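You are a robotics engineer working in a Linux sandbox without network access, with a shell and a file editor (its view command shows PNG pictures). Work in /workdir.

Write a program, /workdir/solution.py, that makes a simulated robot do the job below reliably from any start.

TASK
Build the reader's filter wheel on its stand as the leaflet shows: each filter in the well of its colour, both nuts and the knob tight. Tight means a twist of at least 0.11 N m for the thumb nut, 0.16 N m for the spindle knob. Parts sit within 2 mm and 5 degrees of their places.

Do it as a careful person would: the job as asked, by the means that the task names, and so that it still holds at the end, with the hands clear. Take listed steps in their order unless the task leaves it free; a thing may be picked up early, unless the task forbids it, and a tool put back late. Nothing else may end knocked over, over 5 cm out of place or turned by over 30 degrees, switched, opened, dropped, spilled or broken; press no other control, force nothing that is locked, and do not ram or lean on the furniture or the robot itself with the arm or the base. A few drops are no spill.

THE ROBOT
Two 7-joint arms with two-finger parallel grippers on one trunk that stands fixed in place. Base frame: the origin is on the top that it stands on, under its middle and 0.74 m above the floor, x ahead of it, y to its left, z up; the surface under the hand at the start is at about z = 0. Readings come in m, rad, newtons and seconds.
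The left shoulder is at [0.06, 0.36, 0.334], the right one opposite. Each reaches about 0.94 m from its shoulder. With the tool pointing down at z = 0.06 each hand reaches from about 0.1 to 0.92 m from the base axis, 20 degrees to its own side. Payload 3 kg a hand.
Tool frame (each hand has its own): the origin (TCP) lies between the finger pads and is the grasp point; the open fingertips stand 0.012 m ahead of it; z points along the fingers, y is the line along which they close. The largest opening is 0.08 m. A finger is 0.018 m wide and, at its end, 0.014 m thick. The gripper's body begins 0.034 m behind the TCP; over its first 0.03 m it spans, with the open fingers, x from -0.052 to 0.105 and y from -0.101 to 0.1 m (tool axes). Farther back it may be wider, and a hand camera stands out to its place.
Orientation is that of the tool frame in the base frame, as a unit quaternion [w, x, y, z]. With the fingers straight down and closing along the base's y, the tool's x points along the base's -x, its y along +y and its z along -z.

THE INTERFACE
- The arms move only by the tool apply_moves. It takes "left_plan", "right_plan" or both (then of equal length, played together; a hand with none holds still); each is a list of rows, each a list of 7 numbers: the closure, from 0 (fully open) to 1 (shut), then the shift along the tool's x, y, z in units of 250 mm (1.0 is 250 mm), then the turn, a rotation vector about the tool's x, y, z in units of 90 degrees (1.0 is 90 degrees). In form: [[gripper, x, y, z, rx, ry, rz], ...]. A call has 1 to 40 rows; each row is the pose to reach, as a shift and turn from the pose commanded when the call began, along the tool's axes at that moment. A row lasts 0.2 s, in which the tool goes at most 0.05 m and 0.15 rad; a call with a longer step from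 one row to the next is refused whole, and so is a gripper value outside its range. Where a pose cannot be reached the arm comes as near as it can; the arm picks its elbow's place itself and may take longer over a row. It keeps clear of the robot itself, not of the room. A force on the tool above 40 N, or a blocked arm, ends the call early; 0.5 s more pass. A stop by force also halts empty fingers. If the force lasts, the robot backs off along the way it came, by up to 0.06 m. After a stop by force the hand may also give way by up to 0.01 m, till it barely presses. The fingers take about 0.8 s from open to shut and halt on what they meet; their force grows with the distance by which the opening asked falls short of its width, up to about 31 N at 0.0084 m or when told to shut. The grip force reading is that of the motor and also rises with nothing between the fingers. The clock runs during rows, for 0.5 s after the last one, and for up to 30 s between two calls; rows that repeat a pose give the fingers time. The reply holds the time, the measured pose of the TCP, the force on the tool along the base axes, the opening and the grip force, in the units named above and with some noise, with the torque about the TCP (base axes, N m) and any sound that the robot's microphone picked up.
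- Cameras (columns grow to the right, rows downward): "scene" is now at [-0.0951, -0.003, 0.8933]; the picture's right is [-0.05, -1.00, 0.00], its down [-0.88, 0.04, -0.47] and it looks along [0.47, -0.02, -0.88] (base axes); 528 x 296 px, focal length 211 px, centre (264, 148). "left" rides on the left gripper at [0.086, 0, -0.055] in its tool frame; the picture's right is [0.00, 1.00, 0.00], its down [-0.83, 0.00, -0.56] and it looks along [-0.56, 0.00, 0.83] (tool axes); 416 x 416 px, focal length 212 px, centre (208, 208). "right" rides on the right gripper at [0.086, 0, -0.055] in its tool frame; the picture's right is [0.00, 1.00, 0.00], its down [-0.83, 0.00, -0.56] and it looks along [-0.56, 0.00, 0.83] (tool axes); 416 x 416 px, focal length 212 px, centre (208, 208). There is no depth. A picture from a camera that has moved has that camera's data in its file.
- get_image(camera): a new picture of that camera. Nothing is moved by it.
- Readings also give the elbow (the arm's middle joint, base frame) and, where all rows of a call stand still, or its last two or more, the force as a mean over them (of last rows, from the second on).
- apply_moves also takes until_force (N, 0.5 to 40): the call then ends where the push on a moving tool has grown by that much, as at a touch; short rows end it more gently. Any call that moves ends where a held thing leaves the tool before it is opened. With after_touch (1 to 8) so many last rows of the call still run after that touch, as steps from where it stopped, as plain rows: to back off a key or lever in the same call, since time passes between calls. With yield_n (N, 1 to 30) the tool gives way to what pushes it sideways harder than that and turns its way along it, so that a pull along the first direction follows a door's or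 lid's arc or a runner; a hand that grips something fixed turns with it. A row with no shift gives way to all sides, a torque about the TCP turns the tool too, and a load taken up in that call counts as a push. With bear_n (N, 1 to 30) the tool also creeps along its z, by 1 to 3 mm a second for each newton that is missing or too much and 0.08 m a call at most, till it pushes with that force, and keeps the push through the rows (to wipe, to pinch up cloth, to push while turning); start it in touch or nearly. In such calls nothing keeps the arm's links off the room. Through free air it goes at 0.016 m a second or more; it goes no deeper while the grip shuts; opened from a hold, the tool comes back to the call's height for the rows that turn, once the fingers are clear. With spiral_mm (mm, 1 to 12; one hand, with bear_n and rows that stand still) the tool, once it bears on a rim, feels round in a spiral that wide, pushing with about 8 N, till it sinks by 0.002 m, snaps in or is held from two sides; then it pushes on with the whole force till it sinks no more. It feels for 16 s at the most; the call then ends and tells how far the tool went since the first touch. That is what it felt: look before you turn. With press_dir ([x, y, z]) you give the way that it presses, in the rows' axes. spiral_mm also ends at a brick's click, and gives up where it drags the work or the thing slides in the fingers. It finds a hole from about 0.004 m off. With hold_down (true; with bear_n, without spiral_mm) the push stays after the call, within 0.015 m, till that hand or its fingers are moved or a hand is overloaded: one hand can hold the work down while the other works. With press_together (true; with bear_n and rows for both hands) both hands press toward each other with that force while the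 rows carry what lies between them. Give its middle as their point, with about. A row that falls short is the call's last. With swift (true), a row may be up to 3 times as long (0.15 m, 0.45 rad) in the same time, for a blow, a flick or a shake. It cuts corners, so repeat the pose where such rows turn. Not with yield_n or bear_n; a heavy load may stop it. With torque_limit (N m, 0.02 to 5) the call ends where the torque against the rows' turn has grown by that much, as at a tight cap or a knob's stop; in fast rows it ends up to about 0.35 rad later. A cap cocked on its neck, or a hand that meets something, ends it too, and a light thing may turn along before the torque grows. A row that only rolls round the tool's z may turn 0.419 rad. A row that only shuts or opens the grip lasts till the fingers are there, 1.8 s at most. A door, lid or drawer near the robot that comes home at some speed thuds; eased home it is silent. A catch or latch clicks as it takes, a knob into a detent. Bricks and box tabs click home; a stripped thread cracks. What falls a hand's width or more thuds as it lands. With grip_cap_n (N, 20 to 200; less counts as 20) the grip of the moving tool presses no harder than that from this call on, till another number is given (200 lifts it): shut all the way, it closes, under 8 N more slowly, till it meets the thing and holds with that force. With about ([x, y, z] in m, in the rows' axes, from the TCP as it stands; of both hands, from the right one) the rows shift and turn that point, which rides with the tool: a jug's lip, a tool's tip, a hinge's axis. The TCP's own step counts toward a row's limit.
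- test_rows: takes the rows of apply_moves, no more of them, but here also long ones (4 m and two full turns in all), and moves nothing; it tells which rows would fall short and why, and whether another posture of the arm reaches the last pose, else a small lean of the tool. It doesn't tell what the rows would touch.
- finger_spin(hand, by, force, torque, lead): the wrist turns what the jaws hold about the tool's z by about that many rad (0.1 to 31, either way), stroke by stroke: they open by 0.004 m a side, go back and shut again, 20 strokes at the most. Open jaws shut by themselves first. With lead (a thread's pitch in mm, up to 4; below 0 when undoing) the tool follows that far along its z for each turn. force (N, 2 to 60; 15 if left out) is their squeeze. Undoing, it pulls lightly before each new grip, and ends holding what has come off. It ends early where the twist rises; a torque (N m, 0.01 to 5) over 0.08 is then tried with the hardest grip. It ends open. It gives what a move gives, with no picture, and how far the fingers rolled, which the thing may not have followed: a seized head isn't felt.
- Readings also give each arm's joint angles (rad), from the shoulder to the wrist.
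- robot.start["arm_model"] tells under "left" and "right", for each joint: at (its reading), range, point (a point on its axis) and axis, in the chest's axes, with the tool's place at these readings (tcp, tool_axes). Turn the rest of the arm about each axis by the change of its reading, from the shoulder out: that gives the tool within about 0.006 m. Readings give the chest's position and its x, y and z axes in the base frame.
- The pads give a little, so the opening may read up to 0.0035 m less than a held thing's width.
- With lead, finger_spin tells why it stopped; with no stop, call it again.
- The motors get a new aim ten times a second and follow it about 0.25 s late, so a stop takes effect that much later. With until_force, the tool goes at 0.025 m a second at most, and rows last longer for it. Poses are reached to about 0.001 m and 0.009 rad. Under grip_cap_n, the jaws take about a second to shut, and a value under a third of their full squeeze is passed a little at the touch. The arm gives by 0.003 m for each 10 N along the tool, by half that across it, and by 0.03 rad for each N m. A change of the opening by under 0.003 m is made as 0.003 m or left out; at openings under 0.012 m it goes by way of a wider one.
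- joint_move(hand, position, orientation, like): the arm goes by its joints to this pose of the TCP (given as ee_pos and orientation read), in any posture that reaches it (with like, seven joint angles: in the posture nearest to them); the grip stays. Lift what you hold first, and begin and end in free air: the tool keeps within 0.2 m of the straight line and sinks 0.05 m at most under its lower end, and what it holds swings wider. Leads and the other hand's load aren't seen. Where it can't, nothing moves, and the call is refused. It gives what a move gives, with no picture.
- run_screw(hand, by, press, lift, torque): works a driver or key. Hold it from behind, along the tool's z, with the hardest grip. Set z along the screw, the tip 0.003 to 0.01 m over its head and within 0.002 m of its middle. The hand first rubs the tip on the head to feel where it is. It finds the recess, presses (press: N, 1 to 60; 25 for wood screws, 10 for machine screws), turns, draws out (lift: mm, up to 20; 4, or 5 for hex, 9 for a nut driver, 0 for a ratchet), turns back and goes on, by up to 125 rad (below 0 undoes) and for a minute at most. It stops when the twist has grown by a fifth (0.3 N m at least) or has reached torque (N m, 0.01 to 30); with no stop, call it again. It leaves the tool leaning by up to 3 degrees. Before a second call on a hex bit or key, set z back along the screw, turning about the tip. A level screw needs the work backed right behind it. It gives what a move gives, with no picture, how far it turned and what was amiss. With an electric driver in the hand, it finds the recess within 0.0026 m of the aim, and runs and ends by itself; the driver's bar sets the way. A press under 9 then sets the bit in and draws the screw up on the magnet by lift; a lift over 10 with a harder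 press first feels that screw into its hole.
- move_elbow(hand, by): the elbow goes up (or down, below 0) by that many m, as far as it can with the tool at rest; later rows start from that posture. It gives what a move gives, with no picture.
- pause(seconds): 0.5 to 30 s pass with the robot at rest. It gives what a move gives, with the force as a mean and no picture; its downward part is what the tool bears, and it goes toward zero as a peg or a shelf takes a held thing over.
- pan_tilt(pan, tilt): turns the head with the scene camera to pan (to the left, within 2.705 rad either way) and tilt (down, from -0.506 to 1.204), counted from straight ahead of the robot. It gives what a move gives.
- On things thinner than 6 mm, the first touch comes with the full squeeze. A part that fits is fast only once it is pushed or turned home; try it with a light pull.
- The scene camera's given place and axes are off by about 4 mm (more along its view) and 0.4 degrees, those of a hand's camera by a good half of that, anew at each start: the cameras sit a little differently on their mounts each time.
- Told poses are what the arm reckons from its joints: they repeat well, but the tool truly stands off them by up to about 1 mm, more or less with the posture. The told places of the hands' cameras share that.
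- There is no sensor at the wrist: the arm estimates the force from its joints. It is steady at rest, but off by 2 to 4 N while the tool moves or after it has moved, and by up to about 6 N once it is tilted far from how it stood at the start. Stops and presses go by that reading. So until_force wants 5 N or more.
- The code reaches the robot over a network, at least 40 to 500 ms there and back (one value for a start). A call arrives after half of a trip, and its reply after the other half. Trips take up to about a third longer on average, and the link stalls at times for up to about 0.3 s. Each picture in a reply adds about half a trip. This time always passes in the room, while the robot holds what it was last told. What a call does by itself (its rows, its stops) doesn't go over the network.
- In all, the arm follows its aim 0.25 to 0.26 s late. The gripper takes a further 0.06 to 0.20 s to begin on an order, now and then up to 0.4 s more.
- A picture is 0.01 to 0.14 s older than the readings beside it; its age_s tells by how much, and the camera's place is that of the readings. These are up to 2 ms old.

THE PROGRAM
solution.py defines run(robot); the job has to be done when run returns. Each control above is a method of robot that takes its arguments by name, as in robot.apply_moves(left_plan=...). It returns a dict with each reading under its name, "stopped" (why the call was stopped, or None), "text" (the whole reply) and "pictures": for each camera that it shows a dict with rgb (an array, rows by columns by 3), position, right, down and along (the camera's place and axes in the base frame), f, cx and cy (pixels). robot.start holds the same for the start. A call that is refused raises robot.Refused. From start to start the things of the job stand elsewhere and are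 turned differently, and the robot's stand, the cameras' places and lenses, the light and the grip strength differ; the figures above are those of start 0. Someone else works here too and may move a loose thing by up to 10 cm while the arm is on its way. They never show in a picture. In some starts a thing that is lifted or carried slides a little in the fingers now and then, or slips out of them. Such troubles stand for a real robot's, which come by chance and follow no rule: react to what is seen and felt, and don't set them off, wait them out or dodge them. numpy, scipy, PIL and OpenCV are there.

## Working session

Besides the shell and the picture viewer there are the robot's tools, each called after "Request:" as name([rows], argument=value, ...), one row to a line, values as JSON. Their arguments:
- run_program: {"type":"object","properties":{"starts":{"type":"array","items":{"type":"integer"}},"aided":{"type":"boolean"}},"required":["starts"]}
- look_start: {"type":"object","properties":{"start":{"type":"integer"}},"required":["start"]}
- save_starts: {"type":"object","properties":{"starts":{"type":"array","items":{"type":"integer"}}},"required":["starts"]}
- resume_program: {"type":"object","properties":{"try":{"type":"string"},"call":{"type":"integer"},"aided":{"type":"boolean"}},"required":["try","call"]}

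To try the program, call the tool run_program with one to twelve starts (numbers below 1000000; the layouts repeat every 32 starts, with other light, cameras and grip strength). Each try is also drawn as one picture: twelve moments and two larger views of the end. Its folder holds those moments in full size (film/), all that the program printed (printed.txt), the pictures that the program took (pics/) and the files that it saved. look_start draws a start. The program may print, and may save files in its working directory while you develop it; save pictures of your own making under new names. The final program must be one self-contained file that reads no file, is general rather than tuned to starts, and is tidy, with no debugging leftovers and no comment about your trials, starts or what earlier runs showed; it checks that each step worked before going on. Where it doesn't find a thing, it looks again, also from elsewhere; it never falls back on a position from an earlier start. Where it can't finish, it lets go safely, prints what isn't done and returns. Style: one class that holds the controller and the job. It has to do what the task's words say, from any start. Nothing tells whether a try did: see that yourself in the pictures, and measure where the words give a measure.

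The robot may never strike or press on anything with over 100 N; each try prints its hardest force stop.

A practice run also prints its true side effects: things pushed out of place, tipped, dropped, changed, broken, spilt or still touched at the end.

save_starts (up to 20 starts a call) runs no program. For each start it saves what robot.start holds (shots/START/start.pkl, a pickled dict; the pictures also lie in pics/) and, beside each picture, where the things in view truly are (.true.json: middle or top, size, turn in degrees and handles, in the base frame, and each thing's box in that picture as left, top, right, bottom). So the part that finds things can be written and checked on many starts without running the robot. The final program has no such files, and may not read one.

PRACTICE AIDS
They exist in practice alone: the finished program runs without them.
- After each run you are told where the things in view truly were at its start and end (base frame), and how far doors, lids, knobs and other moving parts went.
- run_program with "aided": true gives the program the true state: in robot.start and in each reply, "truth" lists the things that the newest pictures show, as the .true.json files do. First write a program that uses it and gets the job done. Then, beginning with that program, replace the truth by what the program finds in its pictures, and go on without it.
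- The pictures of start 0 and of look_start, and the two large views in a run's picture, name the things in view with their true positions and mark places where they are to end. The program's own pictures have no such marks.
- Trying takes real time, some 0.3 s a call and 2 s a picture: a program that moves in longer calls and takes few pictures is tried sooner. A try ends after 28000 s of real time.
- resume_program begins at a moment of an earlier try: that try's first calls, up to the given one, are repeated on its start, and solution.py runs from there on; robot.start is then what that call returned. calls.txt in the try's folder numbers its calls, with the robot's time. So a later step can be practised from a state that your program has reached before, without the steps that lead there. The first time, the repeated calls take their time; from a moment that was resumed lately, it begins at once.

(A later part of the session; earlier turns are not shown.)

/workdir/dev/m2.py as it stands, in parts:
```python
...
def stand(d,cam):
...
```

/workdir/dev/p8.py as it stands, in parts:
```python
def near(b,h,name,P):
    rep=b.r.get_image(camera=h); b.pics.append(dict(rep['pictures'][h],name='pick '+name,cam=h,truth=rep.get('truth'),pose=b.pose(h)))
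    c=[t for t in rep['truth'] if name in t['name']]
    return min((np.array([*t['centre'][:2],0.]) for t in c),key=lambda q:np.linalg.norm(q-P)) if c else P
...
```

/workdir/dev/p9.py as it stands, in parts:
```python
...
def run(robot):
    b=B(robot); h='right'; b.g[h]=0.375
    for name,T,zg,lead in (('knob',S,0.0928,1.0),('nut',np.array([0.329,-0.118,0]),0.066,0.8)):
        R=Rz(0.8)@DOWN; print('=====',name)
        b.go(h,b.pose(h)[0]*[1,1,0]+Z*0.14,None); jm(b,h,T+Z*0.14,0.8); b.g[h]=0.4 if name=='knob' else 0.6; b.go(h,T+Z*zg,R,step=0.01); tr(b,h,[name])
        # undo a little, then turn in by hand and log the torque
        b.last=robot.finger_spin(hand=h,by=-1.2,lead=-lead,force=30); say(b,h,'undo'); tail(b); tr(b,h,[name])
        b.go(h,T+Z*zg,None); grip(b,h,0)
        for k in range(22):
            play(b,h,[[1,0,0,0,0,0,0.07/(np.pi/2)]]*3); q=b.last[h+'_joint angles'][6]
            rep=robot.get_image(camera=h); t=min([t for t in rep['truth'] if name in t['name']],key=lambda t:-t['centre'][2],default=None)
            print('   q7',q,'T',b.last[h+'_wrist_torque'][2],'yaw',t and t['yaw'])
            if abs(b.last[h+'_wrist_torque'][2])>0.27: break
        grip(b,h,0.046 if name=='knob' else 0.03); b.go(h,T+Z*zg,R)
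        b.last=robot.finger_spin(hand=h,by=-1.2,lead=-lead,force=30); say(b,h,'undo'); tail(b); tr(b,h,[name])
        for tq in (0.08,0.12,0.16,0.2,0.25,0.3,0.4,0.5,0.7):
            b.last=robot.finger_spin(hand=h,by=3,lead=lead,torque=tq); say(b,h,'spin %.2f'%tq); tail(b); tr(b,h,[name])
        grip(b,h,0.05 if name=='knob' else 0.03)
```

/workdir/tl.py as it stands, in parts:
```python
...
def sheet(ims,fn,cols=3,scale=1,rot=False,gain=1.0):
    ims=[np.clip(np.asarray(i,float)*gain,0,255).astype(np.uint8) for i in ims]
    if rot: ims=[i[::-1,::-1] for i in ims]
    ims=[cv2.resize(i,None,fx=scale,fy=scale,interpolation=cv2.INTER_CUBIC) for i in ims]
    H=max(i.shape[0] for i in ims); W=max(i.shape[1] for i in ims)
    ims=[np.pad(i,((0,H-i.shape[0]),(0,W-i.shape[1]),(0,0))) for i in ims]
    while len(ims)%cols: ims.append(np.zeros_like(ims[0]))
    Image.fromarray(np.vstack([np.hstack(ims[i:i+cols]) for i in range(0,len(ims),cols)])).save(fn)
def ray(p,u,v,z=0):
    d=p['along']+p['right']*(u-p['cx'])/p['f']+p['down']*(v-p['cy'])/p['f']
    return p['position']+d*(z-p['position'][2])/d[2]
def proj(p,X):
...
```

View /workdir/v/a.png

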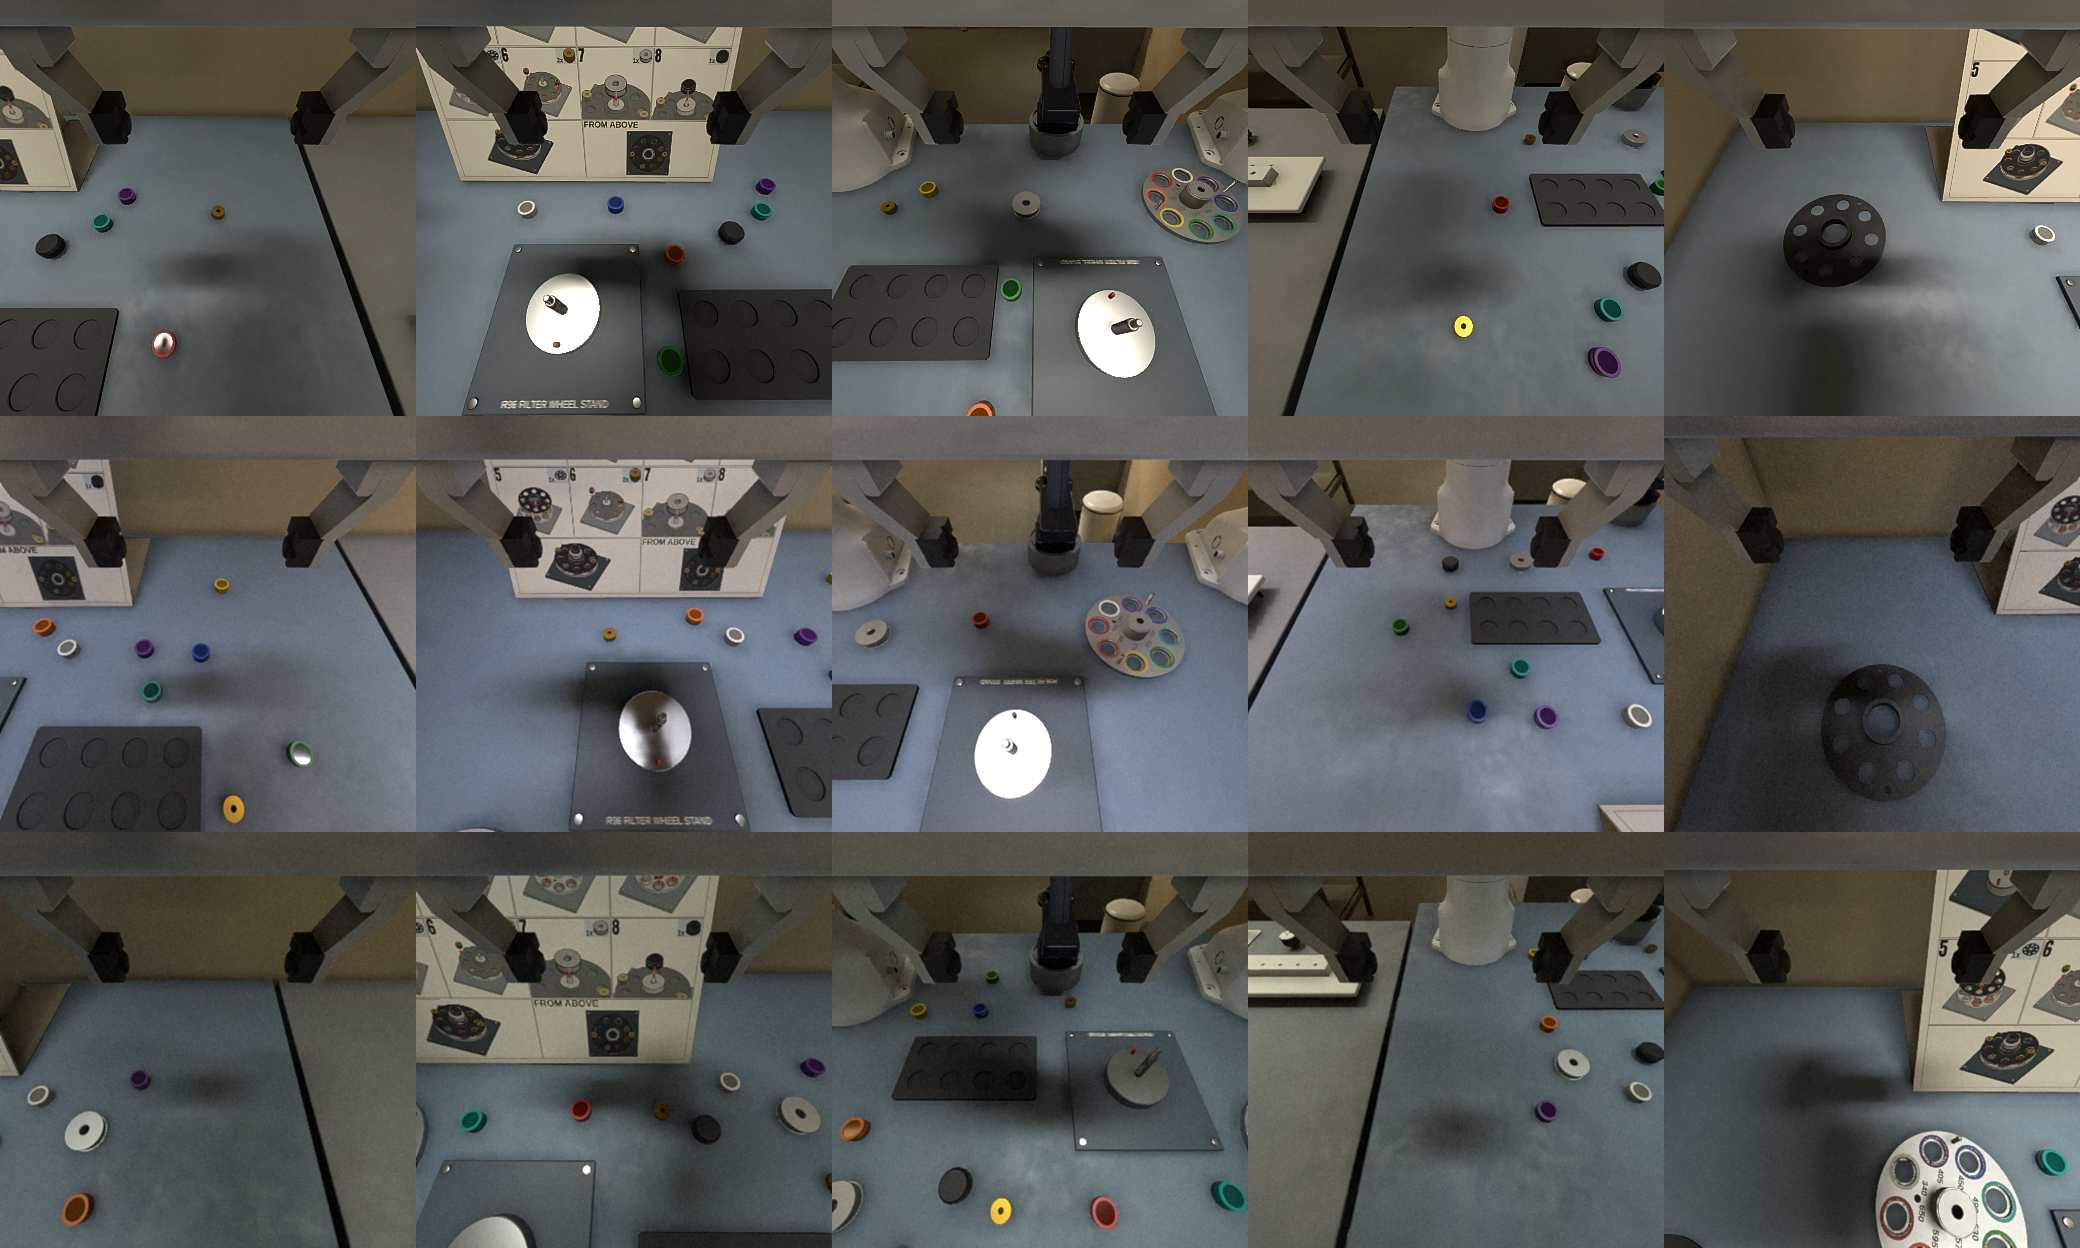

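View /workdir/v/b.png

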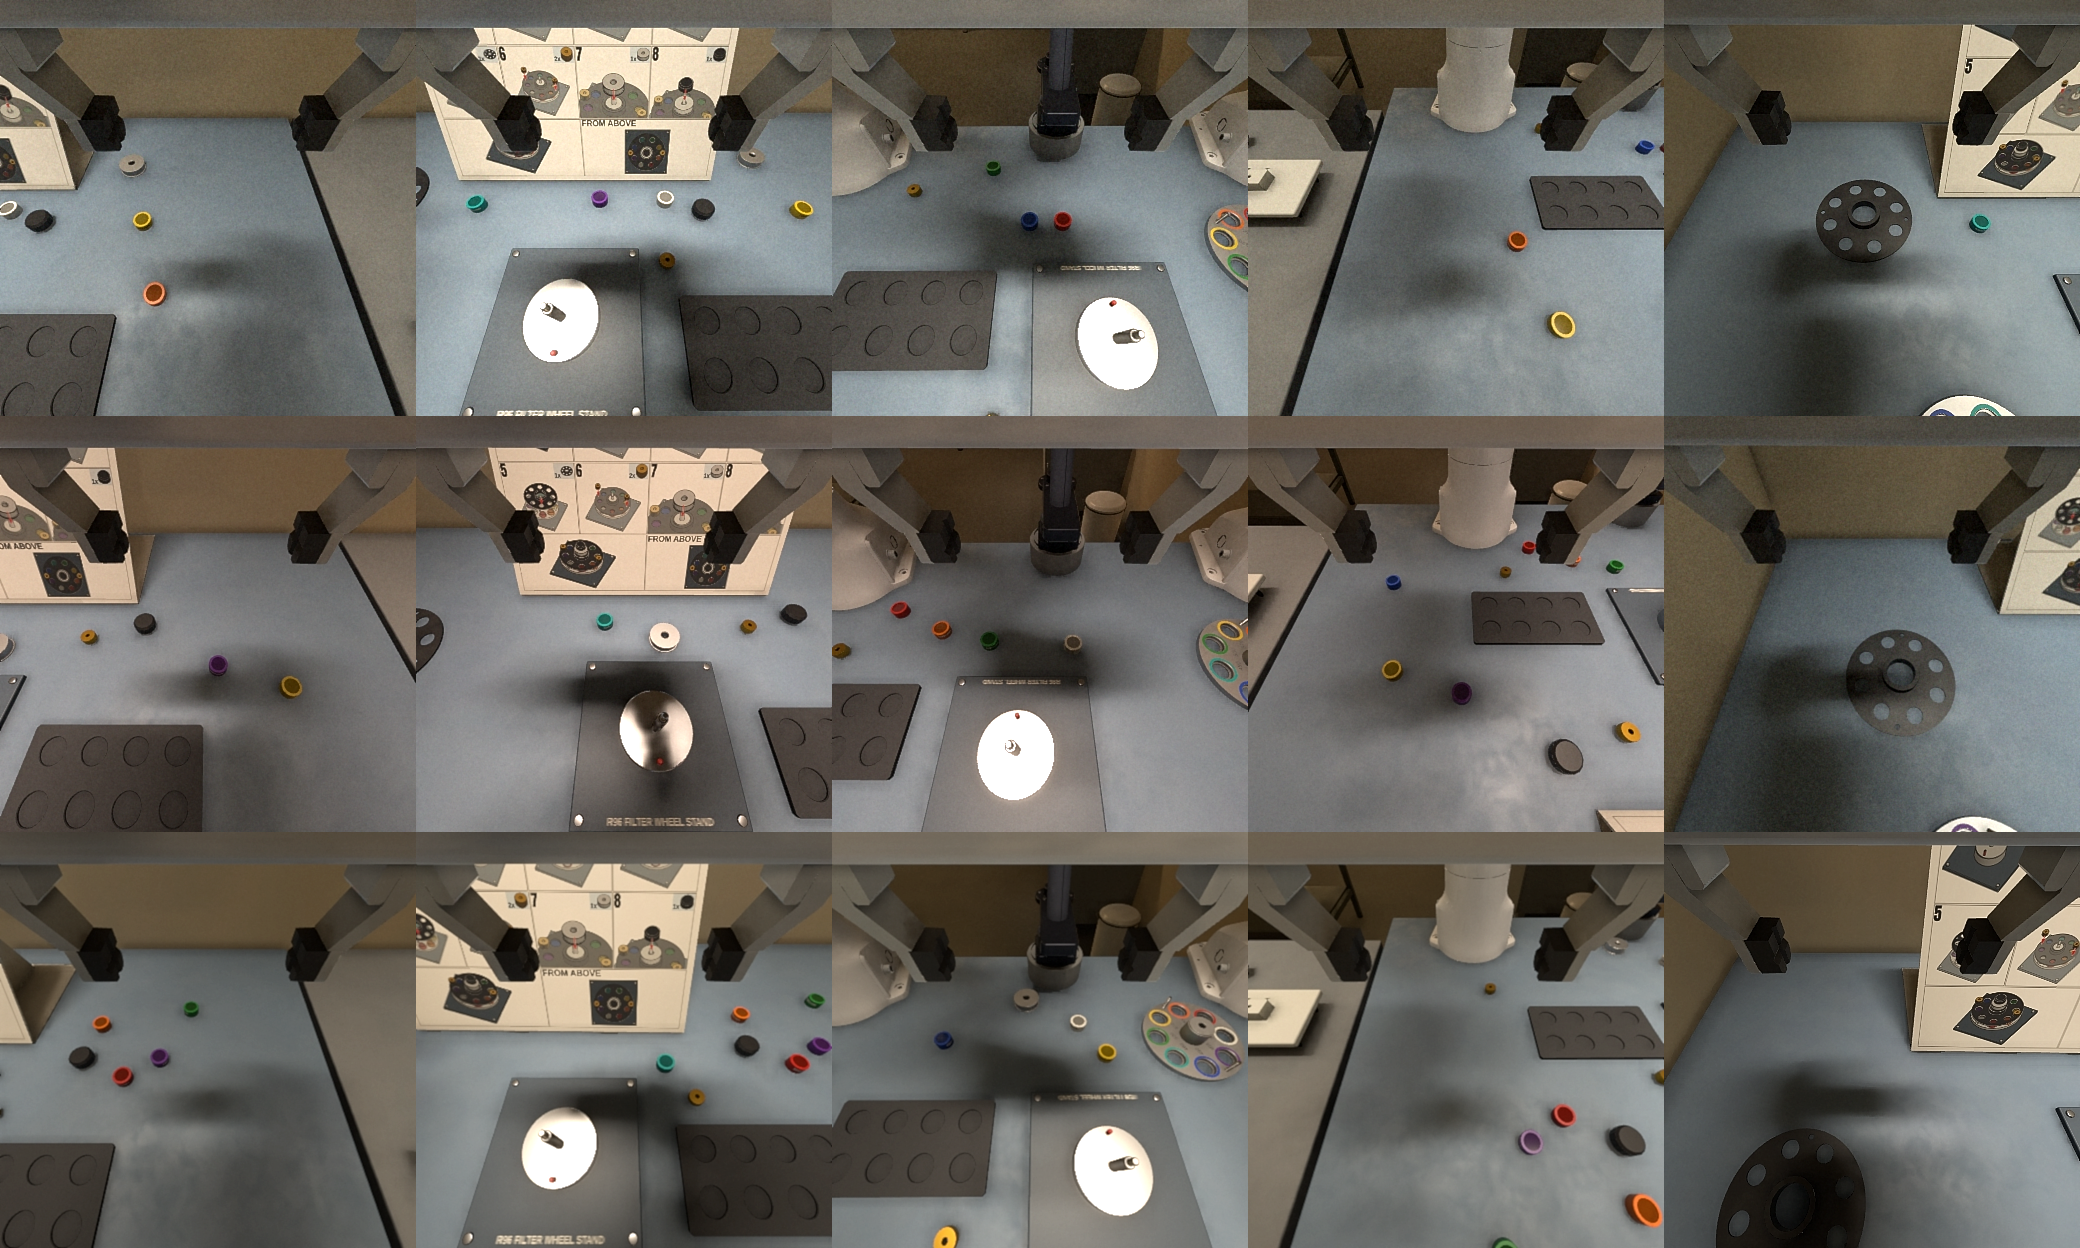

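```bash
mkdir -p /workdir/src; cd /workdir; cat > src/a_head.py <<'E'
"""Build the plate reader's filter wheel on its stand, in the order of the leaflet.

Lengths are in mm and angles in rad; poses are 4 x 4 matrices in the base frame.
Things are found by matching the edges of their known shapes in the pictures.
"""
from collections import namedtuple
from types import SimpleNamespace

import cv2
import numpy as np
from scipy.optimize import linear_sum_assignment
from scipy.spatial.transform import Rotation

inv, norm = np.linalg.inv, np.linalg.norm


def turn(axis, angle):
    """Rotation matrices about the x (0), y (1) or z (2) axis."""
    angle = np.asarray(angle, float)
    i, j = (axis + 1) % 3, (axis + 2) % 3
    out = np.zeros(angle.shape + (3, 3))
    out[..., axis, axis] = 1
    out[..., i, i] = out[..., j, j] = np.cos(angle)
    out[..., j, i], out[..., i, j] = np.sin(angle), -np.sin(angle)
    return out


def frame(x=0.0, y=0.0, z=0.0, yaw=0.0, axes=None):
    pose = np.eye(4)
    pose[:3, :3] = turn(2, yaw) if axes is None else axes
    pose[:3, 3] = x, y, z
    return pose


def carry(pose, points):
    return np.asarray(points) @ pose[:3, :3].T + pose[:3, 3]


def yaw_of(pose):
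    return np.arctan2(-pose[0, 1], pose[1, 1])


def wrap(angle, period=2 * np.pi):
    return (angle + period / 2) % period - period / 2


def polar(radius, angle):
    return radius * np.cos(angle), radius * np.sin(angle)


def gap(a, b):
    """Distance between two poses as seen from above."""
    return norm(a[:2, 3] - b[:2, 3])


def square(half_x, half_y, z):
    corners = [(half_x, half_y, z), (-half_x, half_y, z), (-half_x, -half_y, z), (half_x, -half_y, z)]
    return [(*corners[k - 1], *corners[k]) for k in range(4)]


# A shape has upright cylinders (x, y, r, bottom, top), level circles (x, y, r, z) and lines (from, to).
Shape = namedtuple("Shape", "solids rings lines", defaults=((), (), ()))

# The wheel's x axis runs through its index hole, and the stand's through its red pin.
WELLS = {colour: polar(52, np.radians(22.5 + 45 * k)) for k, colour in enumerate(
    ("red", "orange", "yellow", "green", "teal", "blue", "violet", "white"))}
STUDS = ((0, 63), (0, -63))
SHAPES = {
    "stand": Shape([(0, 0, 38, 8, 28), (0, 0, 5, 28, 74.5), (0, 0, 3, 74.5, 87), (31, 0, 2.4, 28, 39.5)],
                   [(x, y, 4, 9.5) for x in (-76, 76) for y in (-76, 76)], square(85, 85, 7.5)),
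    "tray": Shape(lines=square(50, 95, 6)),
    "leaflet": Shape(lines=[(0, -210, 2, 0, 210, 2), (0, -210, 2, 90, -210, 178), (0, 210, 2, 90, 210, 178)]),
    "disc": Shape(rings=[(0, 0, 72, 4)]),
    "wheel": Shape([(0, 0, 72, 0, 8), (0, 0, 18, 8, 33)] + [(*at, 2.5, 8, 31) for at in STUDS],
                   [(*at, 16.7, 8) for at in WELLS.values()] + [(0, 0, 5.15, 34), (31, 0, 2.85, 8)]),
    "plate": Shape([(0, 0, 72, 0, 2.5), (0, 0, 24, 2.5, 15)],
                   [(*at, 9.5, 2) for at in WELLS.values()] + [(*at, 2.9, 2) for at in STUDS]),
    "filter": Shape([(0, 0, 12.5, 0, 14)], [(0, 0, 9.6, 14)]),
    "nut": Shape([(0, 0, 10, 3, 14)], [(0, 0, 2.9, 14)]),
    "pulley": Shape([(0, 0, 21.3, 0, 14)], [(0, 0, 5.6, 14)]),
    "knob": Shape([(0, 0, 16, 4, 17)], [(0, 0, 13, 19)]),
}
E
cat > src/c_vision.py <<'E'

    # ---------------------------------------------------------------- pictures

    def look(self, camera):
        """Take a picture and work out its edge directions and the part that the hand leaves free."""
        raw = self.call("get_image", camera=camera)["pictures"][camera]
        rgb = np.asarray(raw["rgb"], np.float32)
        axes = np.stack([raw["right"], raw["down"], raw["along"]], 1)
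        view = SimpleNamespace(camera=camera, rgb=rgb, f=raw["f"], centre=np.array([raw["cx"], raw["cy"]]) - 0.5,
                               told=frame(*np.array(raw["position"]) * 1000, axes=axes),
                               tone=cv2.GaussianBlur(np.sqrt(rgb + 8), (0, 0), 0.7))
        view.free = np.zeros(rgb.shape[:2], np.float32)
        view.free[3:-3, 3:-3] = 1
        if camera in SIDES:
            view.tool = self.pose(camera)
            view.free[372:] = 0
            for side in (1, -1):
                for piece in FINGER_SEEN:
                    corners = [(x, side * (self.width(camera) / 2 + y), z) for x in (-11, 11) for y, z in piece]
                    hull = cv2.convexHull(self.project(view, carry(view.tool, corners)).round().astype(np.int32))
                    cv2.fillConvexPoly(view.free, hull, 0)
        view.field = self.edge_field(view.tone) * view.free[..., None]
        return view

    @staticmethod
    def edge_field(tone):
        """Per pixel the doubled direction of the colour gradient, of length 1 on a clear edge."""
        du, dv = cv2.Scharr(tone, -1, 1, 0), cv2.Scharr(tone, -1, 0, 1)
        uu, vv, uv = (du * du).sum(2), (dv * dv).sum(2), (du * dv).sum(2)
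        energy = uu + vv
        return np.dstack([uu - vv, 2 * uv]) / (energy + 6 * np.median(energy[energy > 0]) + 2)[..., None]

    def camera(self, view):
        return view.told @ self.mounts[view.camera]

    def project(self, view, points):
        local = carry(inv(self.camera(view)), points)
        return view.centre + view.f * local[..., :2] / np.maximum(local[..., 2:], 1)

    @staticmethod
    def sample(image, pixels):
        grid = np.clip(pixels, -9, 9999).astype(np.float32).reshape(len(pixels), -1, 2)
        return cv2.remap(image, grid, None, cv2.INTER_LINEAR).reshape(pixels.shape[:-1] + image.shape[2:])

    @staticmethod
    def outline(shape, eye):
        """The points of a shape's edges that are seen from the eye, and the edges' directions there."""
        points, along = [], []
        lines = list(shape.lines)
        rings = list(shape.rings)
        for x, y, r, bottom, top in shape.solids:
            rings += [(x, y, r, bottom), (x, y, r, top)]
            distance = np.hypot(eye[0] - x, eye[1] - y)
            if distance > 1.5 * r and top - bottom > 9:
                for side in (1, -1):
                    dx, dy = polar(r, np.arctan2(eye[1] - y, eye[0] - x) + side * np.arccos(r / distance))
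                    lines.append((x + dx, y + dy, bottom, x + dx, y + dy, top))
        for x, y, r, z in rings:
            angles = np.linspace(0, 2 * np.pi, int(8 * np.sqrt(r)), endpoint=False)
            spokes = np.stack([np.cos(angles), np.sin(angles), 0 * angles], 1)
            points.append((x, y, z) + r * spokes)
            along.append(spokes[:, [1, 0, 2]] * (-1, 1, 0))
        for line in np.array(lines, float):
            step = line[3:] - line[:3]
            count = int(2 * np.sqrt(norm(step)) - 4)
            points.append(line[:3] + np.linspace(0, 1, count + 2)[1:-1, None] * step)
            along.append(np.tile(step / norm(step), (count, 1)))
        points, along = np.vstack(points), np.vstack(along)
        sight = eye - points
        seen = np.ones(len(points), bool)
        for x, y, r, bottom, top in shape.solids:
            first = np.maximum(bottom - points[:, 2], 0) / sight[:, 2]
            last = (top - points[:, 2]) / sight[:, 2]
            offset = (x, y) - points[:, :2]
            nearest = np.clip((offset * sight[:, :2]).sum(1) / (sight[:, :2] ** 2).sum(1), first, last)
            seen &= (last <= 0) | (norm(offset - nearest[:, None] * sight[:, :2], axis=1) > r - 0.05)
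        return points[seen], along[seen]

    def edges_at(self, view, shape, pose):
        """A placed shape's seen edge points and, in the picture, their places and normals."""
        points, along = self.outline(shape, carry(inv(pose), self.camera(view)[:3, 3]))
        pixels = self.project(view, carry(pose, points))
        along = self.project(view, carry(pose, points + 0.1 * along)) - pixels
        return carry(pose, points), pixels, along[:, ::-1] * (1, -1) / (norm(along, axis=1)[:, None] + 1e-9)

    def match(self, view, shape, pose, shifts=((0, 0, 0),), blur=0.0):
        """How well the picture shows the shape (0 to 1) at each of these shifts from the pose."""
        points, _, normal = self.edges_at(view, shape, pose)
        pixels = self.project(view, points + np.asarray(shifts, float)[:, None])
        field = cv2.GaussianBlur(view.field, (0, 0), blur) if blur else view.field
        wanted = np.stack([normal[:, 0] ** 2 - normal[:, 1] ** 2, 2 * normal[:, 0] * normal[:, 1]], 1)
        total = np.einsum("spk,pk->s", self.sample(field, pixels), wanted)
        return total / np.maximum(self.sample(view.free, pixels).sum(1), 0.6 * len(points))

    def search(self, views, shape, pose, reach, step, turns=(0,), blur=0.0):
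        """The best match on a level grid round the pose, and its score."""
        steps = np.arange(-(reach // step), reach // step + 1) * step
        shifts = np.array([(x, y, 0) for x in steps for y in steps])
        scores = np.array([np.mean([self.match(view, shape, pose @ frame(yaw=angle), shifts, blur)
                                    for view in views], 0) for angle in turns])
        k, s = np.unravel_index(scores.argmax(), scores.shape)
        return frame(*shifts[s]) @ pose @ frame(yaw=turns[k]), scores.max()

    def nearest_edges(self, view, pixels, normal, reach):
        """Distance along each normal to the best edge within reach (px), and whether there is one."""
        steps = np.arange(-reach - 1, reach + 1.01, 0.25)
        strips = pixels[:, None] + steps[:, None] * normal[:, None]
        tangent = normal[:, None, ::-1] * (1, -1)
        profile = sum(self.sample(view.tone, strips + k * tangent) for k in (-1, 0, 1)) / 3
        slope, steps = norm(profile[:, 4:] - profile[:, :-4], axis=2), steps[2:-2]
        before, peak, after = slope[:, :-2], slope[:, 1:-1], slope[:, 2:]
        worth = peak * (peak >= before) * (peak > after) * np.exp(-(steps[1:-1] / reach) ** 2)
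        best = np.arange(len(pixels)), worth.argmax(1)
        bend = np.minimum(before - 2 * peak + after, -1e-6)[best]
        distance = steps[1:-1][best[1]] + 0.125 * (before - after)[best] / bend
        place = pixels + distance[:, None] * normal
        return distance, (worth[best] > 0) & (norm(self.sample(view.field, place), axis=1) > 0.4)

    def fit(self, views, shape, pose, leeway, reach=3.0, calibrate=False):
        """Refine a pose on the pictures' edges, and with calibrate the camera's mount as well.

        leeway tells how far the pose may be off along and about the base's axes.
        """
        prior = 1 / np.square(np.r_[leeway, MOUNT_LEEWAY if calibrate else np.zeros(6)] + 1e-6)
        total = np.zeros(12)
        for span in np.geomspace(reach, 1.2, 8):
            lhs, rhs = np.diag(prior), -prior * total
            for view in views:
                points, pixels, normal = self.edges_at(view, shape, pose)
                distance, found = self.nearest_edges(view, pixels, normal, span)
                eye, axes = self.camera(view)[:3, 3], self.camera(view)[:3, :3]
                slant = ((pixels - view.centre) * normal).sum(1)
                pull = np.c_[view.f * normal, -slant] @ axes.T / ((points - eye) @ axes[:, 2])[:, None]
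                rows = np.c_[pull, np.cross(points - pose[:3, 3], pull),
                             -pull @ axes, -np.cross(points - eye, pull) @ axes]
                weight = found / (1 + (3 * distance / span) ** 2)
                lhs += rows.T @ (weight[:, None] * rows)
                rhs += rows.T @ (weight * distance)
            step = np.linalg.solve(lhs, rhs)
            total += step
            pose = frame(*pose[:3, 3] + step[:3], axes=Rotation.from_rotvec(step[3:6]).as_matrix() @ pose[:3, :3])
            if calibrate:
                self.mounts[views[0].camera] @= frame(*step[6:9], axes=Rotation.from_rotvec(step[9:]).as_matrix())
        return pose
E
cat > dev/off.py <<'E'
import sys,pickle,glob,time; sys.path.insert(0,'/workdir')
src=open('src/a_head.py').read()+'''
SIDES={'left':1,'right':-1}
FINGER_SEEN = (((-1, 13), (15, 13), (-1, -9), (17, -9)), ((3, -8), (17, -4), (17, -30), (40, -30)))
MOUNT_LEEWAY=np.array([2.5,2.5,3.5,.005,.005,.005])
class V:
    def __init__(s): s.mounts={c:np.eye(4) for c in ('scene','left','right')}; s.w=80
    def call(s,n,camera): return {'pictures':{camera:s.p}}
    def pose(s,h): return frame(*s.p['pose'][0]*1000,axes=s.p['pose'][1])
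    def width(s,h): return s.p.get('width',s.w)
    def load(s,p): s.p=p; v=s.look(p['cam']); v.truth=p.get('truth'); v.name=p['name']; return v
'''+open('src/c_vision.py').read()
exec(src)
from tl import sheet
np.set_printoptions(precision=2,suppress=True,linewidth=170)
def pics(r): return pickle.load(open(f'runs/{r}/pics.pkl','rb'))
def overlay(s,v,items,sc=3,crop=True,gain=1.5,mask=False):
    im=np.clip(v.rgb*gain,0,255)
    if mask: im[v.free==0]+=(40,0,0)
    im=cv2.resize(np.clip(im,0,255).astype(np.uint8),None,fx=sc,fy=sc,interpolation=cv2.INTER_CUBIC); U=[]
    for shape,pose in items:
        uv=(s.edges_at(v,shape,pose)[1]+0.5)*sc-0.5; U.append(uv)
        for u in uv:
            if abs(u).max()<9999: cv2.circle(im,(int(round(u[0])),int(round(u[1]))),1,(0,255,0),-1)
    if crop:
        U=np.vstack(U); a=np.maximum(U.min(0)-25,0).astype(int); b=(U.max(0)+25).astype(int); im=im[a[1]:b[1],a[0]:b[0]]
    return im[::-1,::-1] if v.camera!='scene' else im
def alltruth(P):
    out={}
    for p in P:
        for t in p['truth'] or []: out[(t['name'],round(t['centre'][0],2),round(t['centre'][1],2))]=t
    return list(out.values())
STARTS=(1,2,3,4,5,6,7,8,9,11,13,14)
E
cat > dev/t1.py <<'E'
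exec(open('dev/off.py').read())
ims=[]
for st in STARTS:
    P=pics(f'012_start{st}'); s=V(); W=[s.load(p) for p in P]; T=alltruth(P); t0=time.time()
    g=lambda n:[t for t in T if t['name']==n][0]
    H=np.array(g('filter holder')['centre'])*1000; S0=H[:2]+(25,225)
    S,sc=s.search(W[:1],SHAPES['stand'],frame(300,0,0,np.pi),200,5,turns=(0,),blur=0.5)
    S=s.fit(W[:1],SHAPES['stand'],S,[5,5,0,0,0,.05],reach=2)
    out=[st,'scene',S[:2,3]-S0,round(sc,2)]
    for h in ('right','left'):
        vs=[v for v in W if v.camera==h and v.name=='stand']
        S1,sc=s.search(vs,SHAPES['stand'],S,16,2,turns=(-.03,0,.03),blur=2)
        S1=s.fit(vs,SHAPES['stand'],S1,[5,5,.5,.002,.002,.05],reach=8,calibrate=True)
        m=s.mounts[h]
        each=np.array([s.fit([v],SHAPES['stand'],S1,[5,5,5,0,0,.05])[:3,3]-S1[:3,3] for v in vs])
        out+=[h,S1[:3,3]-[*S0,0],round(wrap(yaw_of(S1)-np.pi)*1000,1),m[:3,3],Rotation.from_matrix(m[:3,:3]).as_rotvec()*1000,abs(each).max(0),np.round([s.match(v,SHAPES['stand'],S1)[0] for v in vs],2),'\n        ']
        if st in (4,14): ims+=[overlay(s,v,[(SHAPES['stand'],S1)],sc=2,crop=False,mask=True) for v in vs[1:3]]
    print(*out,round(time.time()-t0,1))
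sheet(ims[:6],'v/a.png',cols=3,scale=0.8)
E
python3 dev/t1.py
```

```text
1 scene [ 4.31 -0.28] 0.53 right [-1.26 -1.06 -0.  ] 2.9 [-0.93  0.78  0.31] [-0.07 -4.09  6.05] [0.21 0.69 0.58] [0.69 0.73 0.71 0.72 0.7 ] 
         left [1.15 0.88 0.05] 5.0 [-0.52 -0.24  3.19] [-9.45 -2.24 -3.24] [1.21 1.29 1.1 ] [0.6  0.67 0.76 0.47 0.56] 
         1.4
2 scene [ 1.44 -2.62] 0.42 right [0.07 0.16 0.01] -1.1 [ 2.05 -1.35 -1.44] [-0.27 -5.03  0.37] [0.15 0.45 0.47] [0.7  0.74 0.75 0.76 0.73] 
         left [-1.39  0.15 -0.  ] -0.5 [2.27 1.43 0.97] [-0.9  -1.44 -0.48] [0.13 0.29 0.49] [0.76 0.69 0.81 0.74 0.74] 
         1.2
3 scene [-15.18  -3.43] 0.53 right [-0.5  -0.17 -0.  ] 0.4 [0.2  0.53 1.69] [-3.75  2.88  6.49] [0.36 0.69 0.8 ] [0.68 0.74 0.72 0.72 0.68] 
         left [ 0.49 -0.62  0.04] -1.9 [-0.78 -0.47  1.76] [-2.26 -2.3   5.4 ] [0.26 0.45 0.29] [0.74 0.72 0.73 0.71 0.73] 
         1.3
4 scene [0.79 6.96] 0.43 right [ 0.09  0.17 -0.08] -1.7 [-1.64  0.84 -3.57] [-4.71 -0.69 -0.02] [0.17 0.38 0.41] [0.7  0.76 0.71 0.74 0.69] 
         left [ 0.91 -0.26  0.03] -0.8 [-1.48  0.78  3.04] [-1.34 -4.47  8.46] [0.07 0.49 0.37] [0.68 0.65 0.7  0.59 0.64] 
         1.2
5 scene [-4.73  0.5 ] 0.52 right [ 0.38  0.93 -0.09] 0.4 [-0.83  0.95 -3.74] [-0.64  2.49 -1.78] [0.12 0.35 0.43] [0.69 0.69 0.68 0.68 0.62] 
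         left [-0.28 -0.72 -0.07] -2.9 [-0.69  2.62 -0.58] [ 3.5   0.31 -0.64] [0.2  0.47 0.61] [0.68 0.66 0.75 0.67 0.7 ] 
         1.3
6 scene [-6.77 -0.91] 0.49 right [-0.1   0.51 -0.03] 1.0 [-0.73  2.1   0.95] [-4.12  3.5   3.08] [0.39 0.44 0.63] [0.66 0.71 0.71 0.73 0.66] 
         left [ 1.15  0.58 -0.02] -0.9 [-0.63 -1.03 -1.66] [-3.78 -1.41  1.36] [0.11 0.63 0.39] [0.76 0.72 0.74 0.68 0.73] 
         1.1
7 scene [-5.98  1.8 ] 0.48 right [2.04 0.97 0.02] 14.3 [ 0.02 -0.06  1.11] [-10.96   3.76  -8.54] [2.79 1.83 1.9 ] [0.58 0.68 0.35 0.25 0.28] 
         left [-0.47 -0.2  -0.01] -1.9 [-0.06 -0.51 -0.11] [-0.87 -1.28  1.25] [0.07 0.42 0.37] [0.71 0.69 0.75 0.7  0.69] 
         0.9
8 scene [0.68 1.58] 0.5 right [-0.97  0.04 -0.04] -0.8 [-2.04  1.65 -0.01] [1.46 1.59 1.14] [0.07 0.37 0.7 ] [0.69 0.73 0.75 0.73 0.67] 
         left [ 1.   -0.44  0.02] 1.1 [-1.18  0.22  1.61] [-3.21  0.07  0.34] [0.29 0.61 0.52] [0.69 0.65 0.68 0.63 0.66] 
         0.8
9 scene [ 0.53 -1.26] 0.48 right [0.22 1.13 0.  ] 1.9 [-0.03 -0.43 -1.06] [-2.86  1.11 -3.9 ] [0.15 0.38 0.93] [0.72 0.74 0.75 0.75 0.71] 
         left [ 0.78  0.74 -0.01] -1.6 [-2.25  0.37 -0.43] [-2.69 -2.57  0.27] [0.14 0.28 0.4 ] [0.66 0.66 0.72 0.6  0.65] 
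         1.1
11 scene [ 5.35 -6.8 ] 0.49 right [ 0.09 -0.38 -0.02] 1.1 [-0.95  0.8  -0.55] [-1.16  3.29  0.71] [0.16 0.6  0.7 ] [0.58 0.68 0.64 0.65 0.58] 
         left [ 0.72  0.46 -0.07] -2.1 [ 0.66  1.26 -2.34] [ 2.28 -0.19 -0.02] [0.13 0.47 0.72] [0.72 0.71 0.73 0.7  0.75] 
         1.0
13 scene [-7.72  1.5 ] 0.48 right [0.58 0.14 0.1 ] -0.8 [ 1.38 -2.26  3.38] [-2.33 -3.48 -0.58] [0.18 0.67 0.6 ] [0.65 0.71 0.7  0.7  0.66] 
         left [-1.43 -0.5   0.08] -2.7 [ 0.22 -2.11  1.96] [ 1.67 -4.27  1.3 ] [0.08 0.35 0.58] [0.7  0.68 0.78 0.64 0.7 ] 
         0.8
14 scene [ 0.68 -9.58] 0.52 right [ 0.04 -0.34 -0.02] 0.6 [-1.75  1.42  0.62] [-0.55 -1.29  3.13] [0.16 0.39 0.66] [0.76 0.77 0.76 0.74 0.69] 
         left [0.47 0.57 0.07] -1.7 [ 0.56 -0.98  2.52] [ 1.3  -1.76 -2.01] [0.13 0.13 0.68] [0.77 0.72 0.75 0.72 0.73] 
         0.8
```

View /workdir/v/a.png

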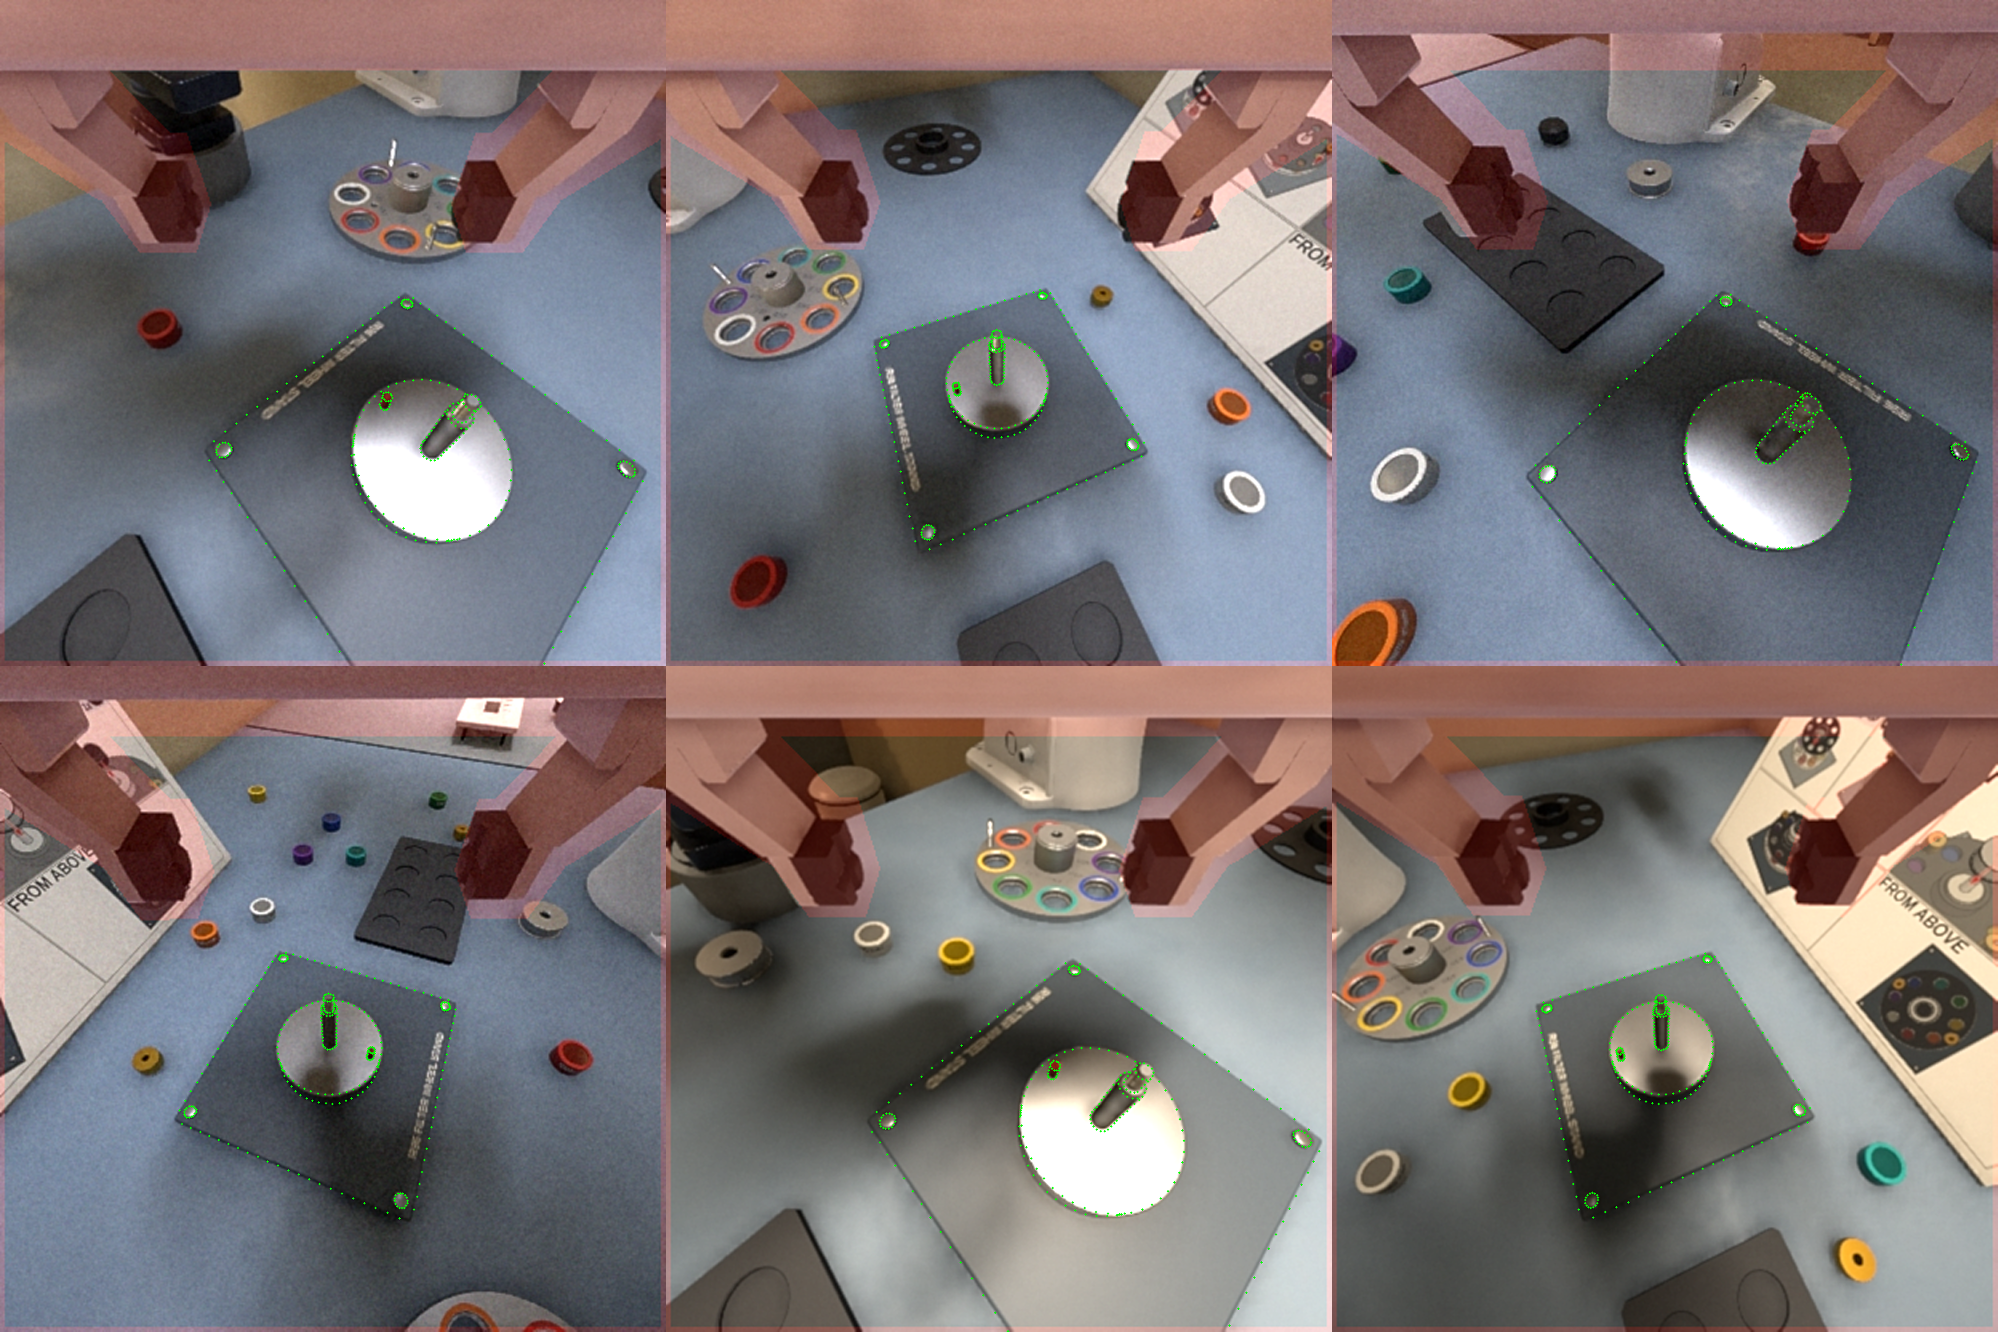

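```bash
cd /workdir; cat >> dev/off.py <<'E'
def calibrate(s,h,vs,S):
    each=[s.fit([v],SHAPES['stand'],s.search([v],SHAPES['stand'],S,24,2,(-.03,0,.03),blur=1.5)[0],[5,5,5,0,0,.05],reach=5) for v in vs]
    rows=np.vstack([np.c_[-v.told[:3,:3],np.eye(3)[:,:2]] for v in vs])
    x=np.linalg.lstsq(rows,np.concatenate([e[:3,3] for e in each]),rcond=None)[0]
    s.mounts[h]=frame(*x[:3])
    return s.fit(vs,SHAPES['stand'],frame(*x[3:],0,np.pi+np.median([wrap(yaw_of(e)-np.pi) for e in each])),[5,5,.3,.001,.001,.05],calibrate=True)
def prep(st,run='012'):
    P=pics(f'{run}_start{st}'); s=V(); W=[s.load(p) for p in P]; T=alltruth(P)
    S,sc=s.search(W[:1],SHAPES['stand'],frame(300,0,0,np.pi),200,5,turns=(0,),blur=0.5)
    s.stand={h:calibrate(s,h,[v for v in W if v.camera==h and v.name=='stand'],S) for h in SIDES}
    return s,W,T
E
cat > dev/t2.py <<'E'
exec(open('dev/off.py').read())
ims=[]
for st in STARTS:
    s,W,T=prep(st); g=lambda n:[t for t in T if t['name']==n][0]; c=lambda n:np.array(g(n)['centre'])*1000
    S=s.stand['right']; t0=time.time()
    out=[st,[np.round(min(s.match(v,SHAPES['stand'],s.stand[h])[0] for v in W if v.camera==h and v.name=='stand'),2) for h in SIDES]]
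    L,sc=s.search(W[:1],SHAPES['leaflet'],frame(S[0,3]+190,S[1,3],0,0),130,5,turns=np.arange(-.3,.31,.03),blur=0.5)
    yaw=np.radians(g('leaflet')['yaw']+90); L0=frame(*c('leaflet')[:2],0,yaw)@frame(-96.5)
    out+=['leaf',(inv(L0)@L)[:2,3],round(sc,2)]
    vs=[v for v in W[1:] if s.match(v,Shape(lines=[]+SHAPES['leaflet'].lines),L) is not None and s.sample(v.free,s.edges_at(v,SHAPES['leaflet'],L)[1][None]).sum()>20]
    L,sc=s.search(vs,SHAPES['leaflet'],L,16,2,turns=(-.02,-.01,0,.01,.02),blur=1.5)
    L=s.fit(vs,SHAPES['leaflet'],L,[5,5,0,0,.05,.03],reach=5); D=inv(L0)@L
    out+=[len(vs),D[:3,3],Rotation.from_matrix(D[:3,:3]).as_rotvec()*1000,round(sc,2)]
    Y,sc=s.search(W[:1],SHAPES['tray'],frame(300,-150,0,0),250,5,turns=(-.1,0,.1),blur=0.5)
    out+=['tray',Y[:2,3]-c('filter holder')[:2],round(sc,2)]
    Y,sc=s.search(W[1:],SHAPES['tray'],Y,16,2,turns=(-.03,0,.03),blur=1)
    out+=[Y[:2,3]-c('filter holder')[:2],round(sc,2)]
    print(*out,round(time.time()-t0,1))
    if st in (7,11): ims+=[overlay(s,v,[(SHAPES['leaflet'],L),(SHAPES['tray'],Y)],sc=2,crop=False) for v in (W[1],W[2],W[10])]
sheet(ims[:6],'v/a.png',cols=3,scale=0.8)
E
python3 dev/t2.py
```

```text
1 [np.float64(0.66), np.float64(0.69)] leaf [ 6.26 -1.05] 0.9 9 [ 2.92 -0.72  0.  ] [-0.03 -7.17  1.29] 0.58 tray [5. 0.] 0.9 [-1.  0.] 0.48 1.3
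2 [np.float64(0.69), np.float64(0.7)] leaf [ 5.59 -1.83] 0.83 9 [ 3.29 -0.52  0.  ] [  0.05 -11.56  -6.85] 0.64 tray [ 0. -5.] 0.85 [0. 1.] 0.54 0.8
3 [np.float64(0.71), np.float64(0.68)] leaf [-14.05  -5.26] 0.88 9 [ 4.57 -1.27  0.  ] [  0.   -16.33   0.37] 0.65 tray [-15.   0.] 0.9 [-1.  0.] 0.54 0.7
4 [np.float64(0.59), np.float64(0.69)] leaf [0.58 7.17] 0.84 9 [ 4.91 -2.2   0.  ] [ 0.01 -8.71  4.66] 0.55 tray [ 0. 10.] 0.87 [0. 2.] 0.52 0.8
5 [np.float64(0.66), np.float64(0.62)] leaf [-2.12  0.91] 0.89 9 [ 4.34 -0.27  0.  ] [ -0.04 -13.77   0.56] 0.57 tray [-5.  0.] 0.91 [1. 2.] 0.46 0.8
6 [np.float64(0.68), np.float64(0.64)] leaf [-7.67  0.38] 0.87 9 [ 3.64 -0.42  0.  ] [-0.01 -8.13 -1.82] 0.58 tray [-10.   0.] 0.91 [0. 2.] 0.52 0.7
7 [np.float64(0.69), np.float64(0.66)] leaf [-2.22  0.72] 0.9 9 [ 4.46 -0.63  0.  ] [ -0.04 -22.41  -3.28] 0.58 tray [-10.   0.] 0.93 [0. 2.] 0.52 0.7
8 [np.float64(0.63), np.float64(0.67)] leaf [6.53 0.04] 0.91 9 [3.8  0.95 0.  ] [-0.   -5.07 -0.88] 0.59 tray [0. 0.] 0.91 [0. 0.] 0.51 0.7
9 [np.float64(0.59), np.float64(0.7)] leaf [2.73 1.13] 0.85 9 [ 5.01 -0.33  0.  ] [ -0.01 -12.67  -0.22] 0.59 tray [0. 0.] 0.89 [0. 2.] 0.53 0.7
11 [np.float64(0.7), np.float64(0.57)] leaf [10.2  -8.45] 0.9 10 [ 4.5  -0.39  0.  ] [-0.1  -1.07  2.29] 0.6 tray [  5. -10.] 0.91 [1. 0.] 0.51 0.7
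13 [np.float64(0.64), np.float64(0.65)] leaf [-6.93  0.13] 0.89 9 [ 3.99 -2.35  0.  ] [ -0.02 -10.84  -0.43] 0.55 tray [-10.   5.] 0.91 [0. 1.] 0.49 0.7
14 [np.float64(0.72), np.float64(0.69)] leaf [ 5.71 -9.94] 0.89 10 [ 4.02 -1.39  0.  ] [ 0.07 -6.45  6.56] 0.66 tray [  0. -10.] 0.91 [0. 0.] 0.58 0.7
```

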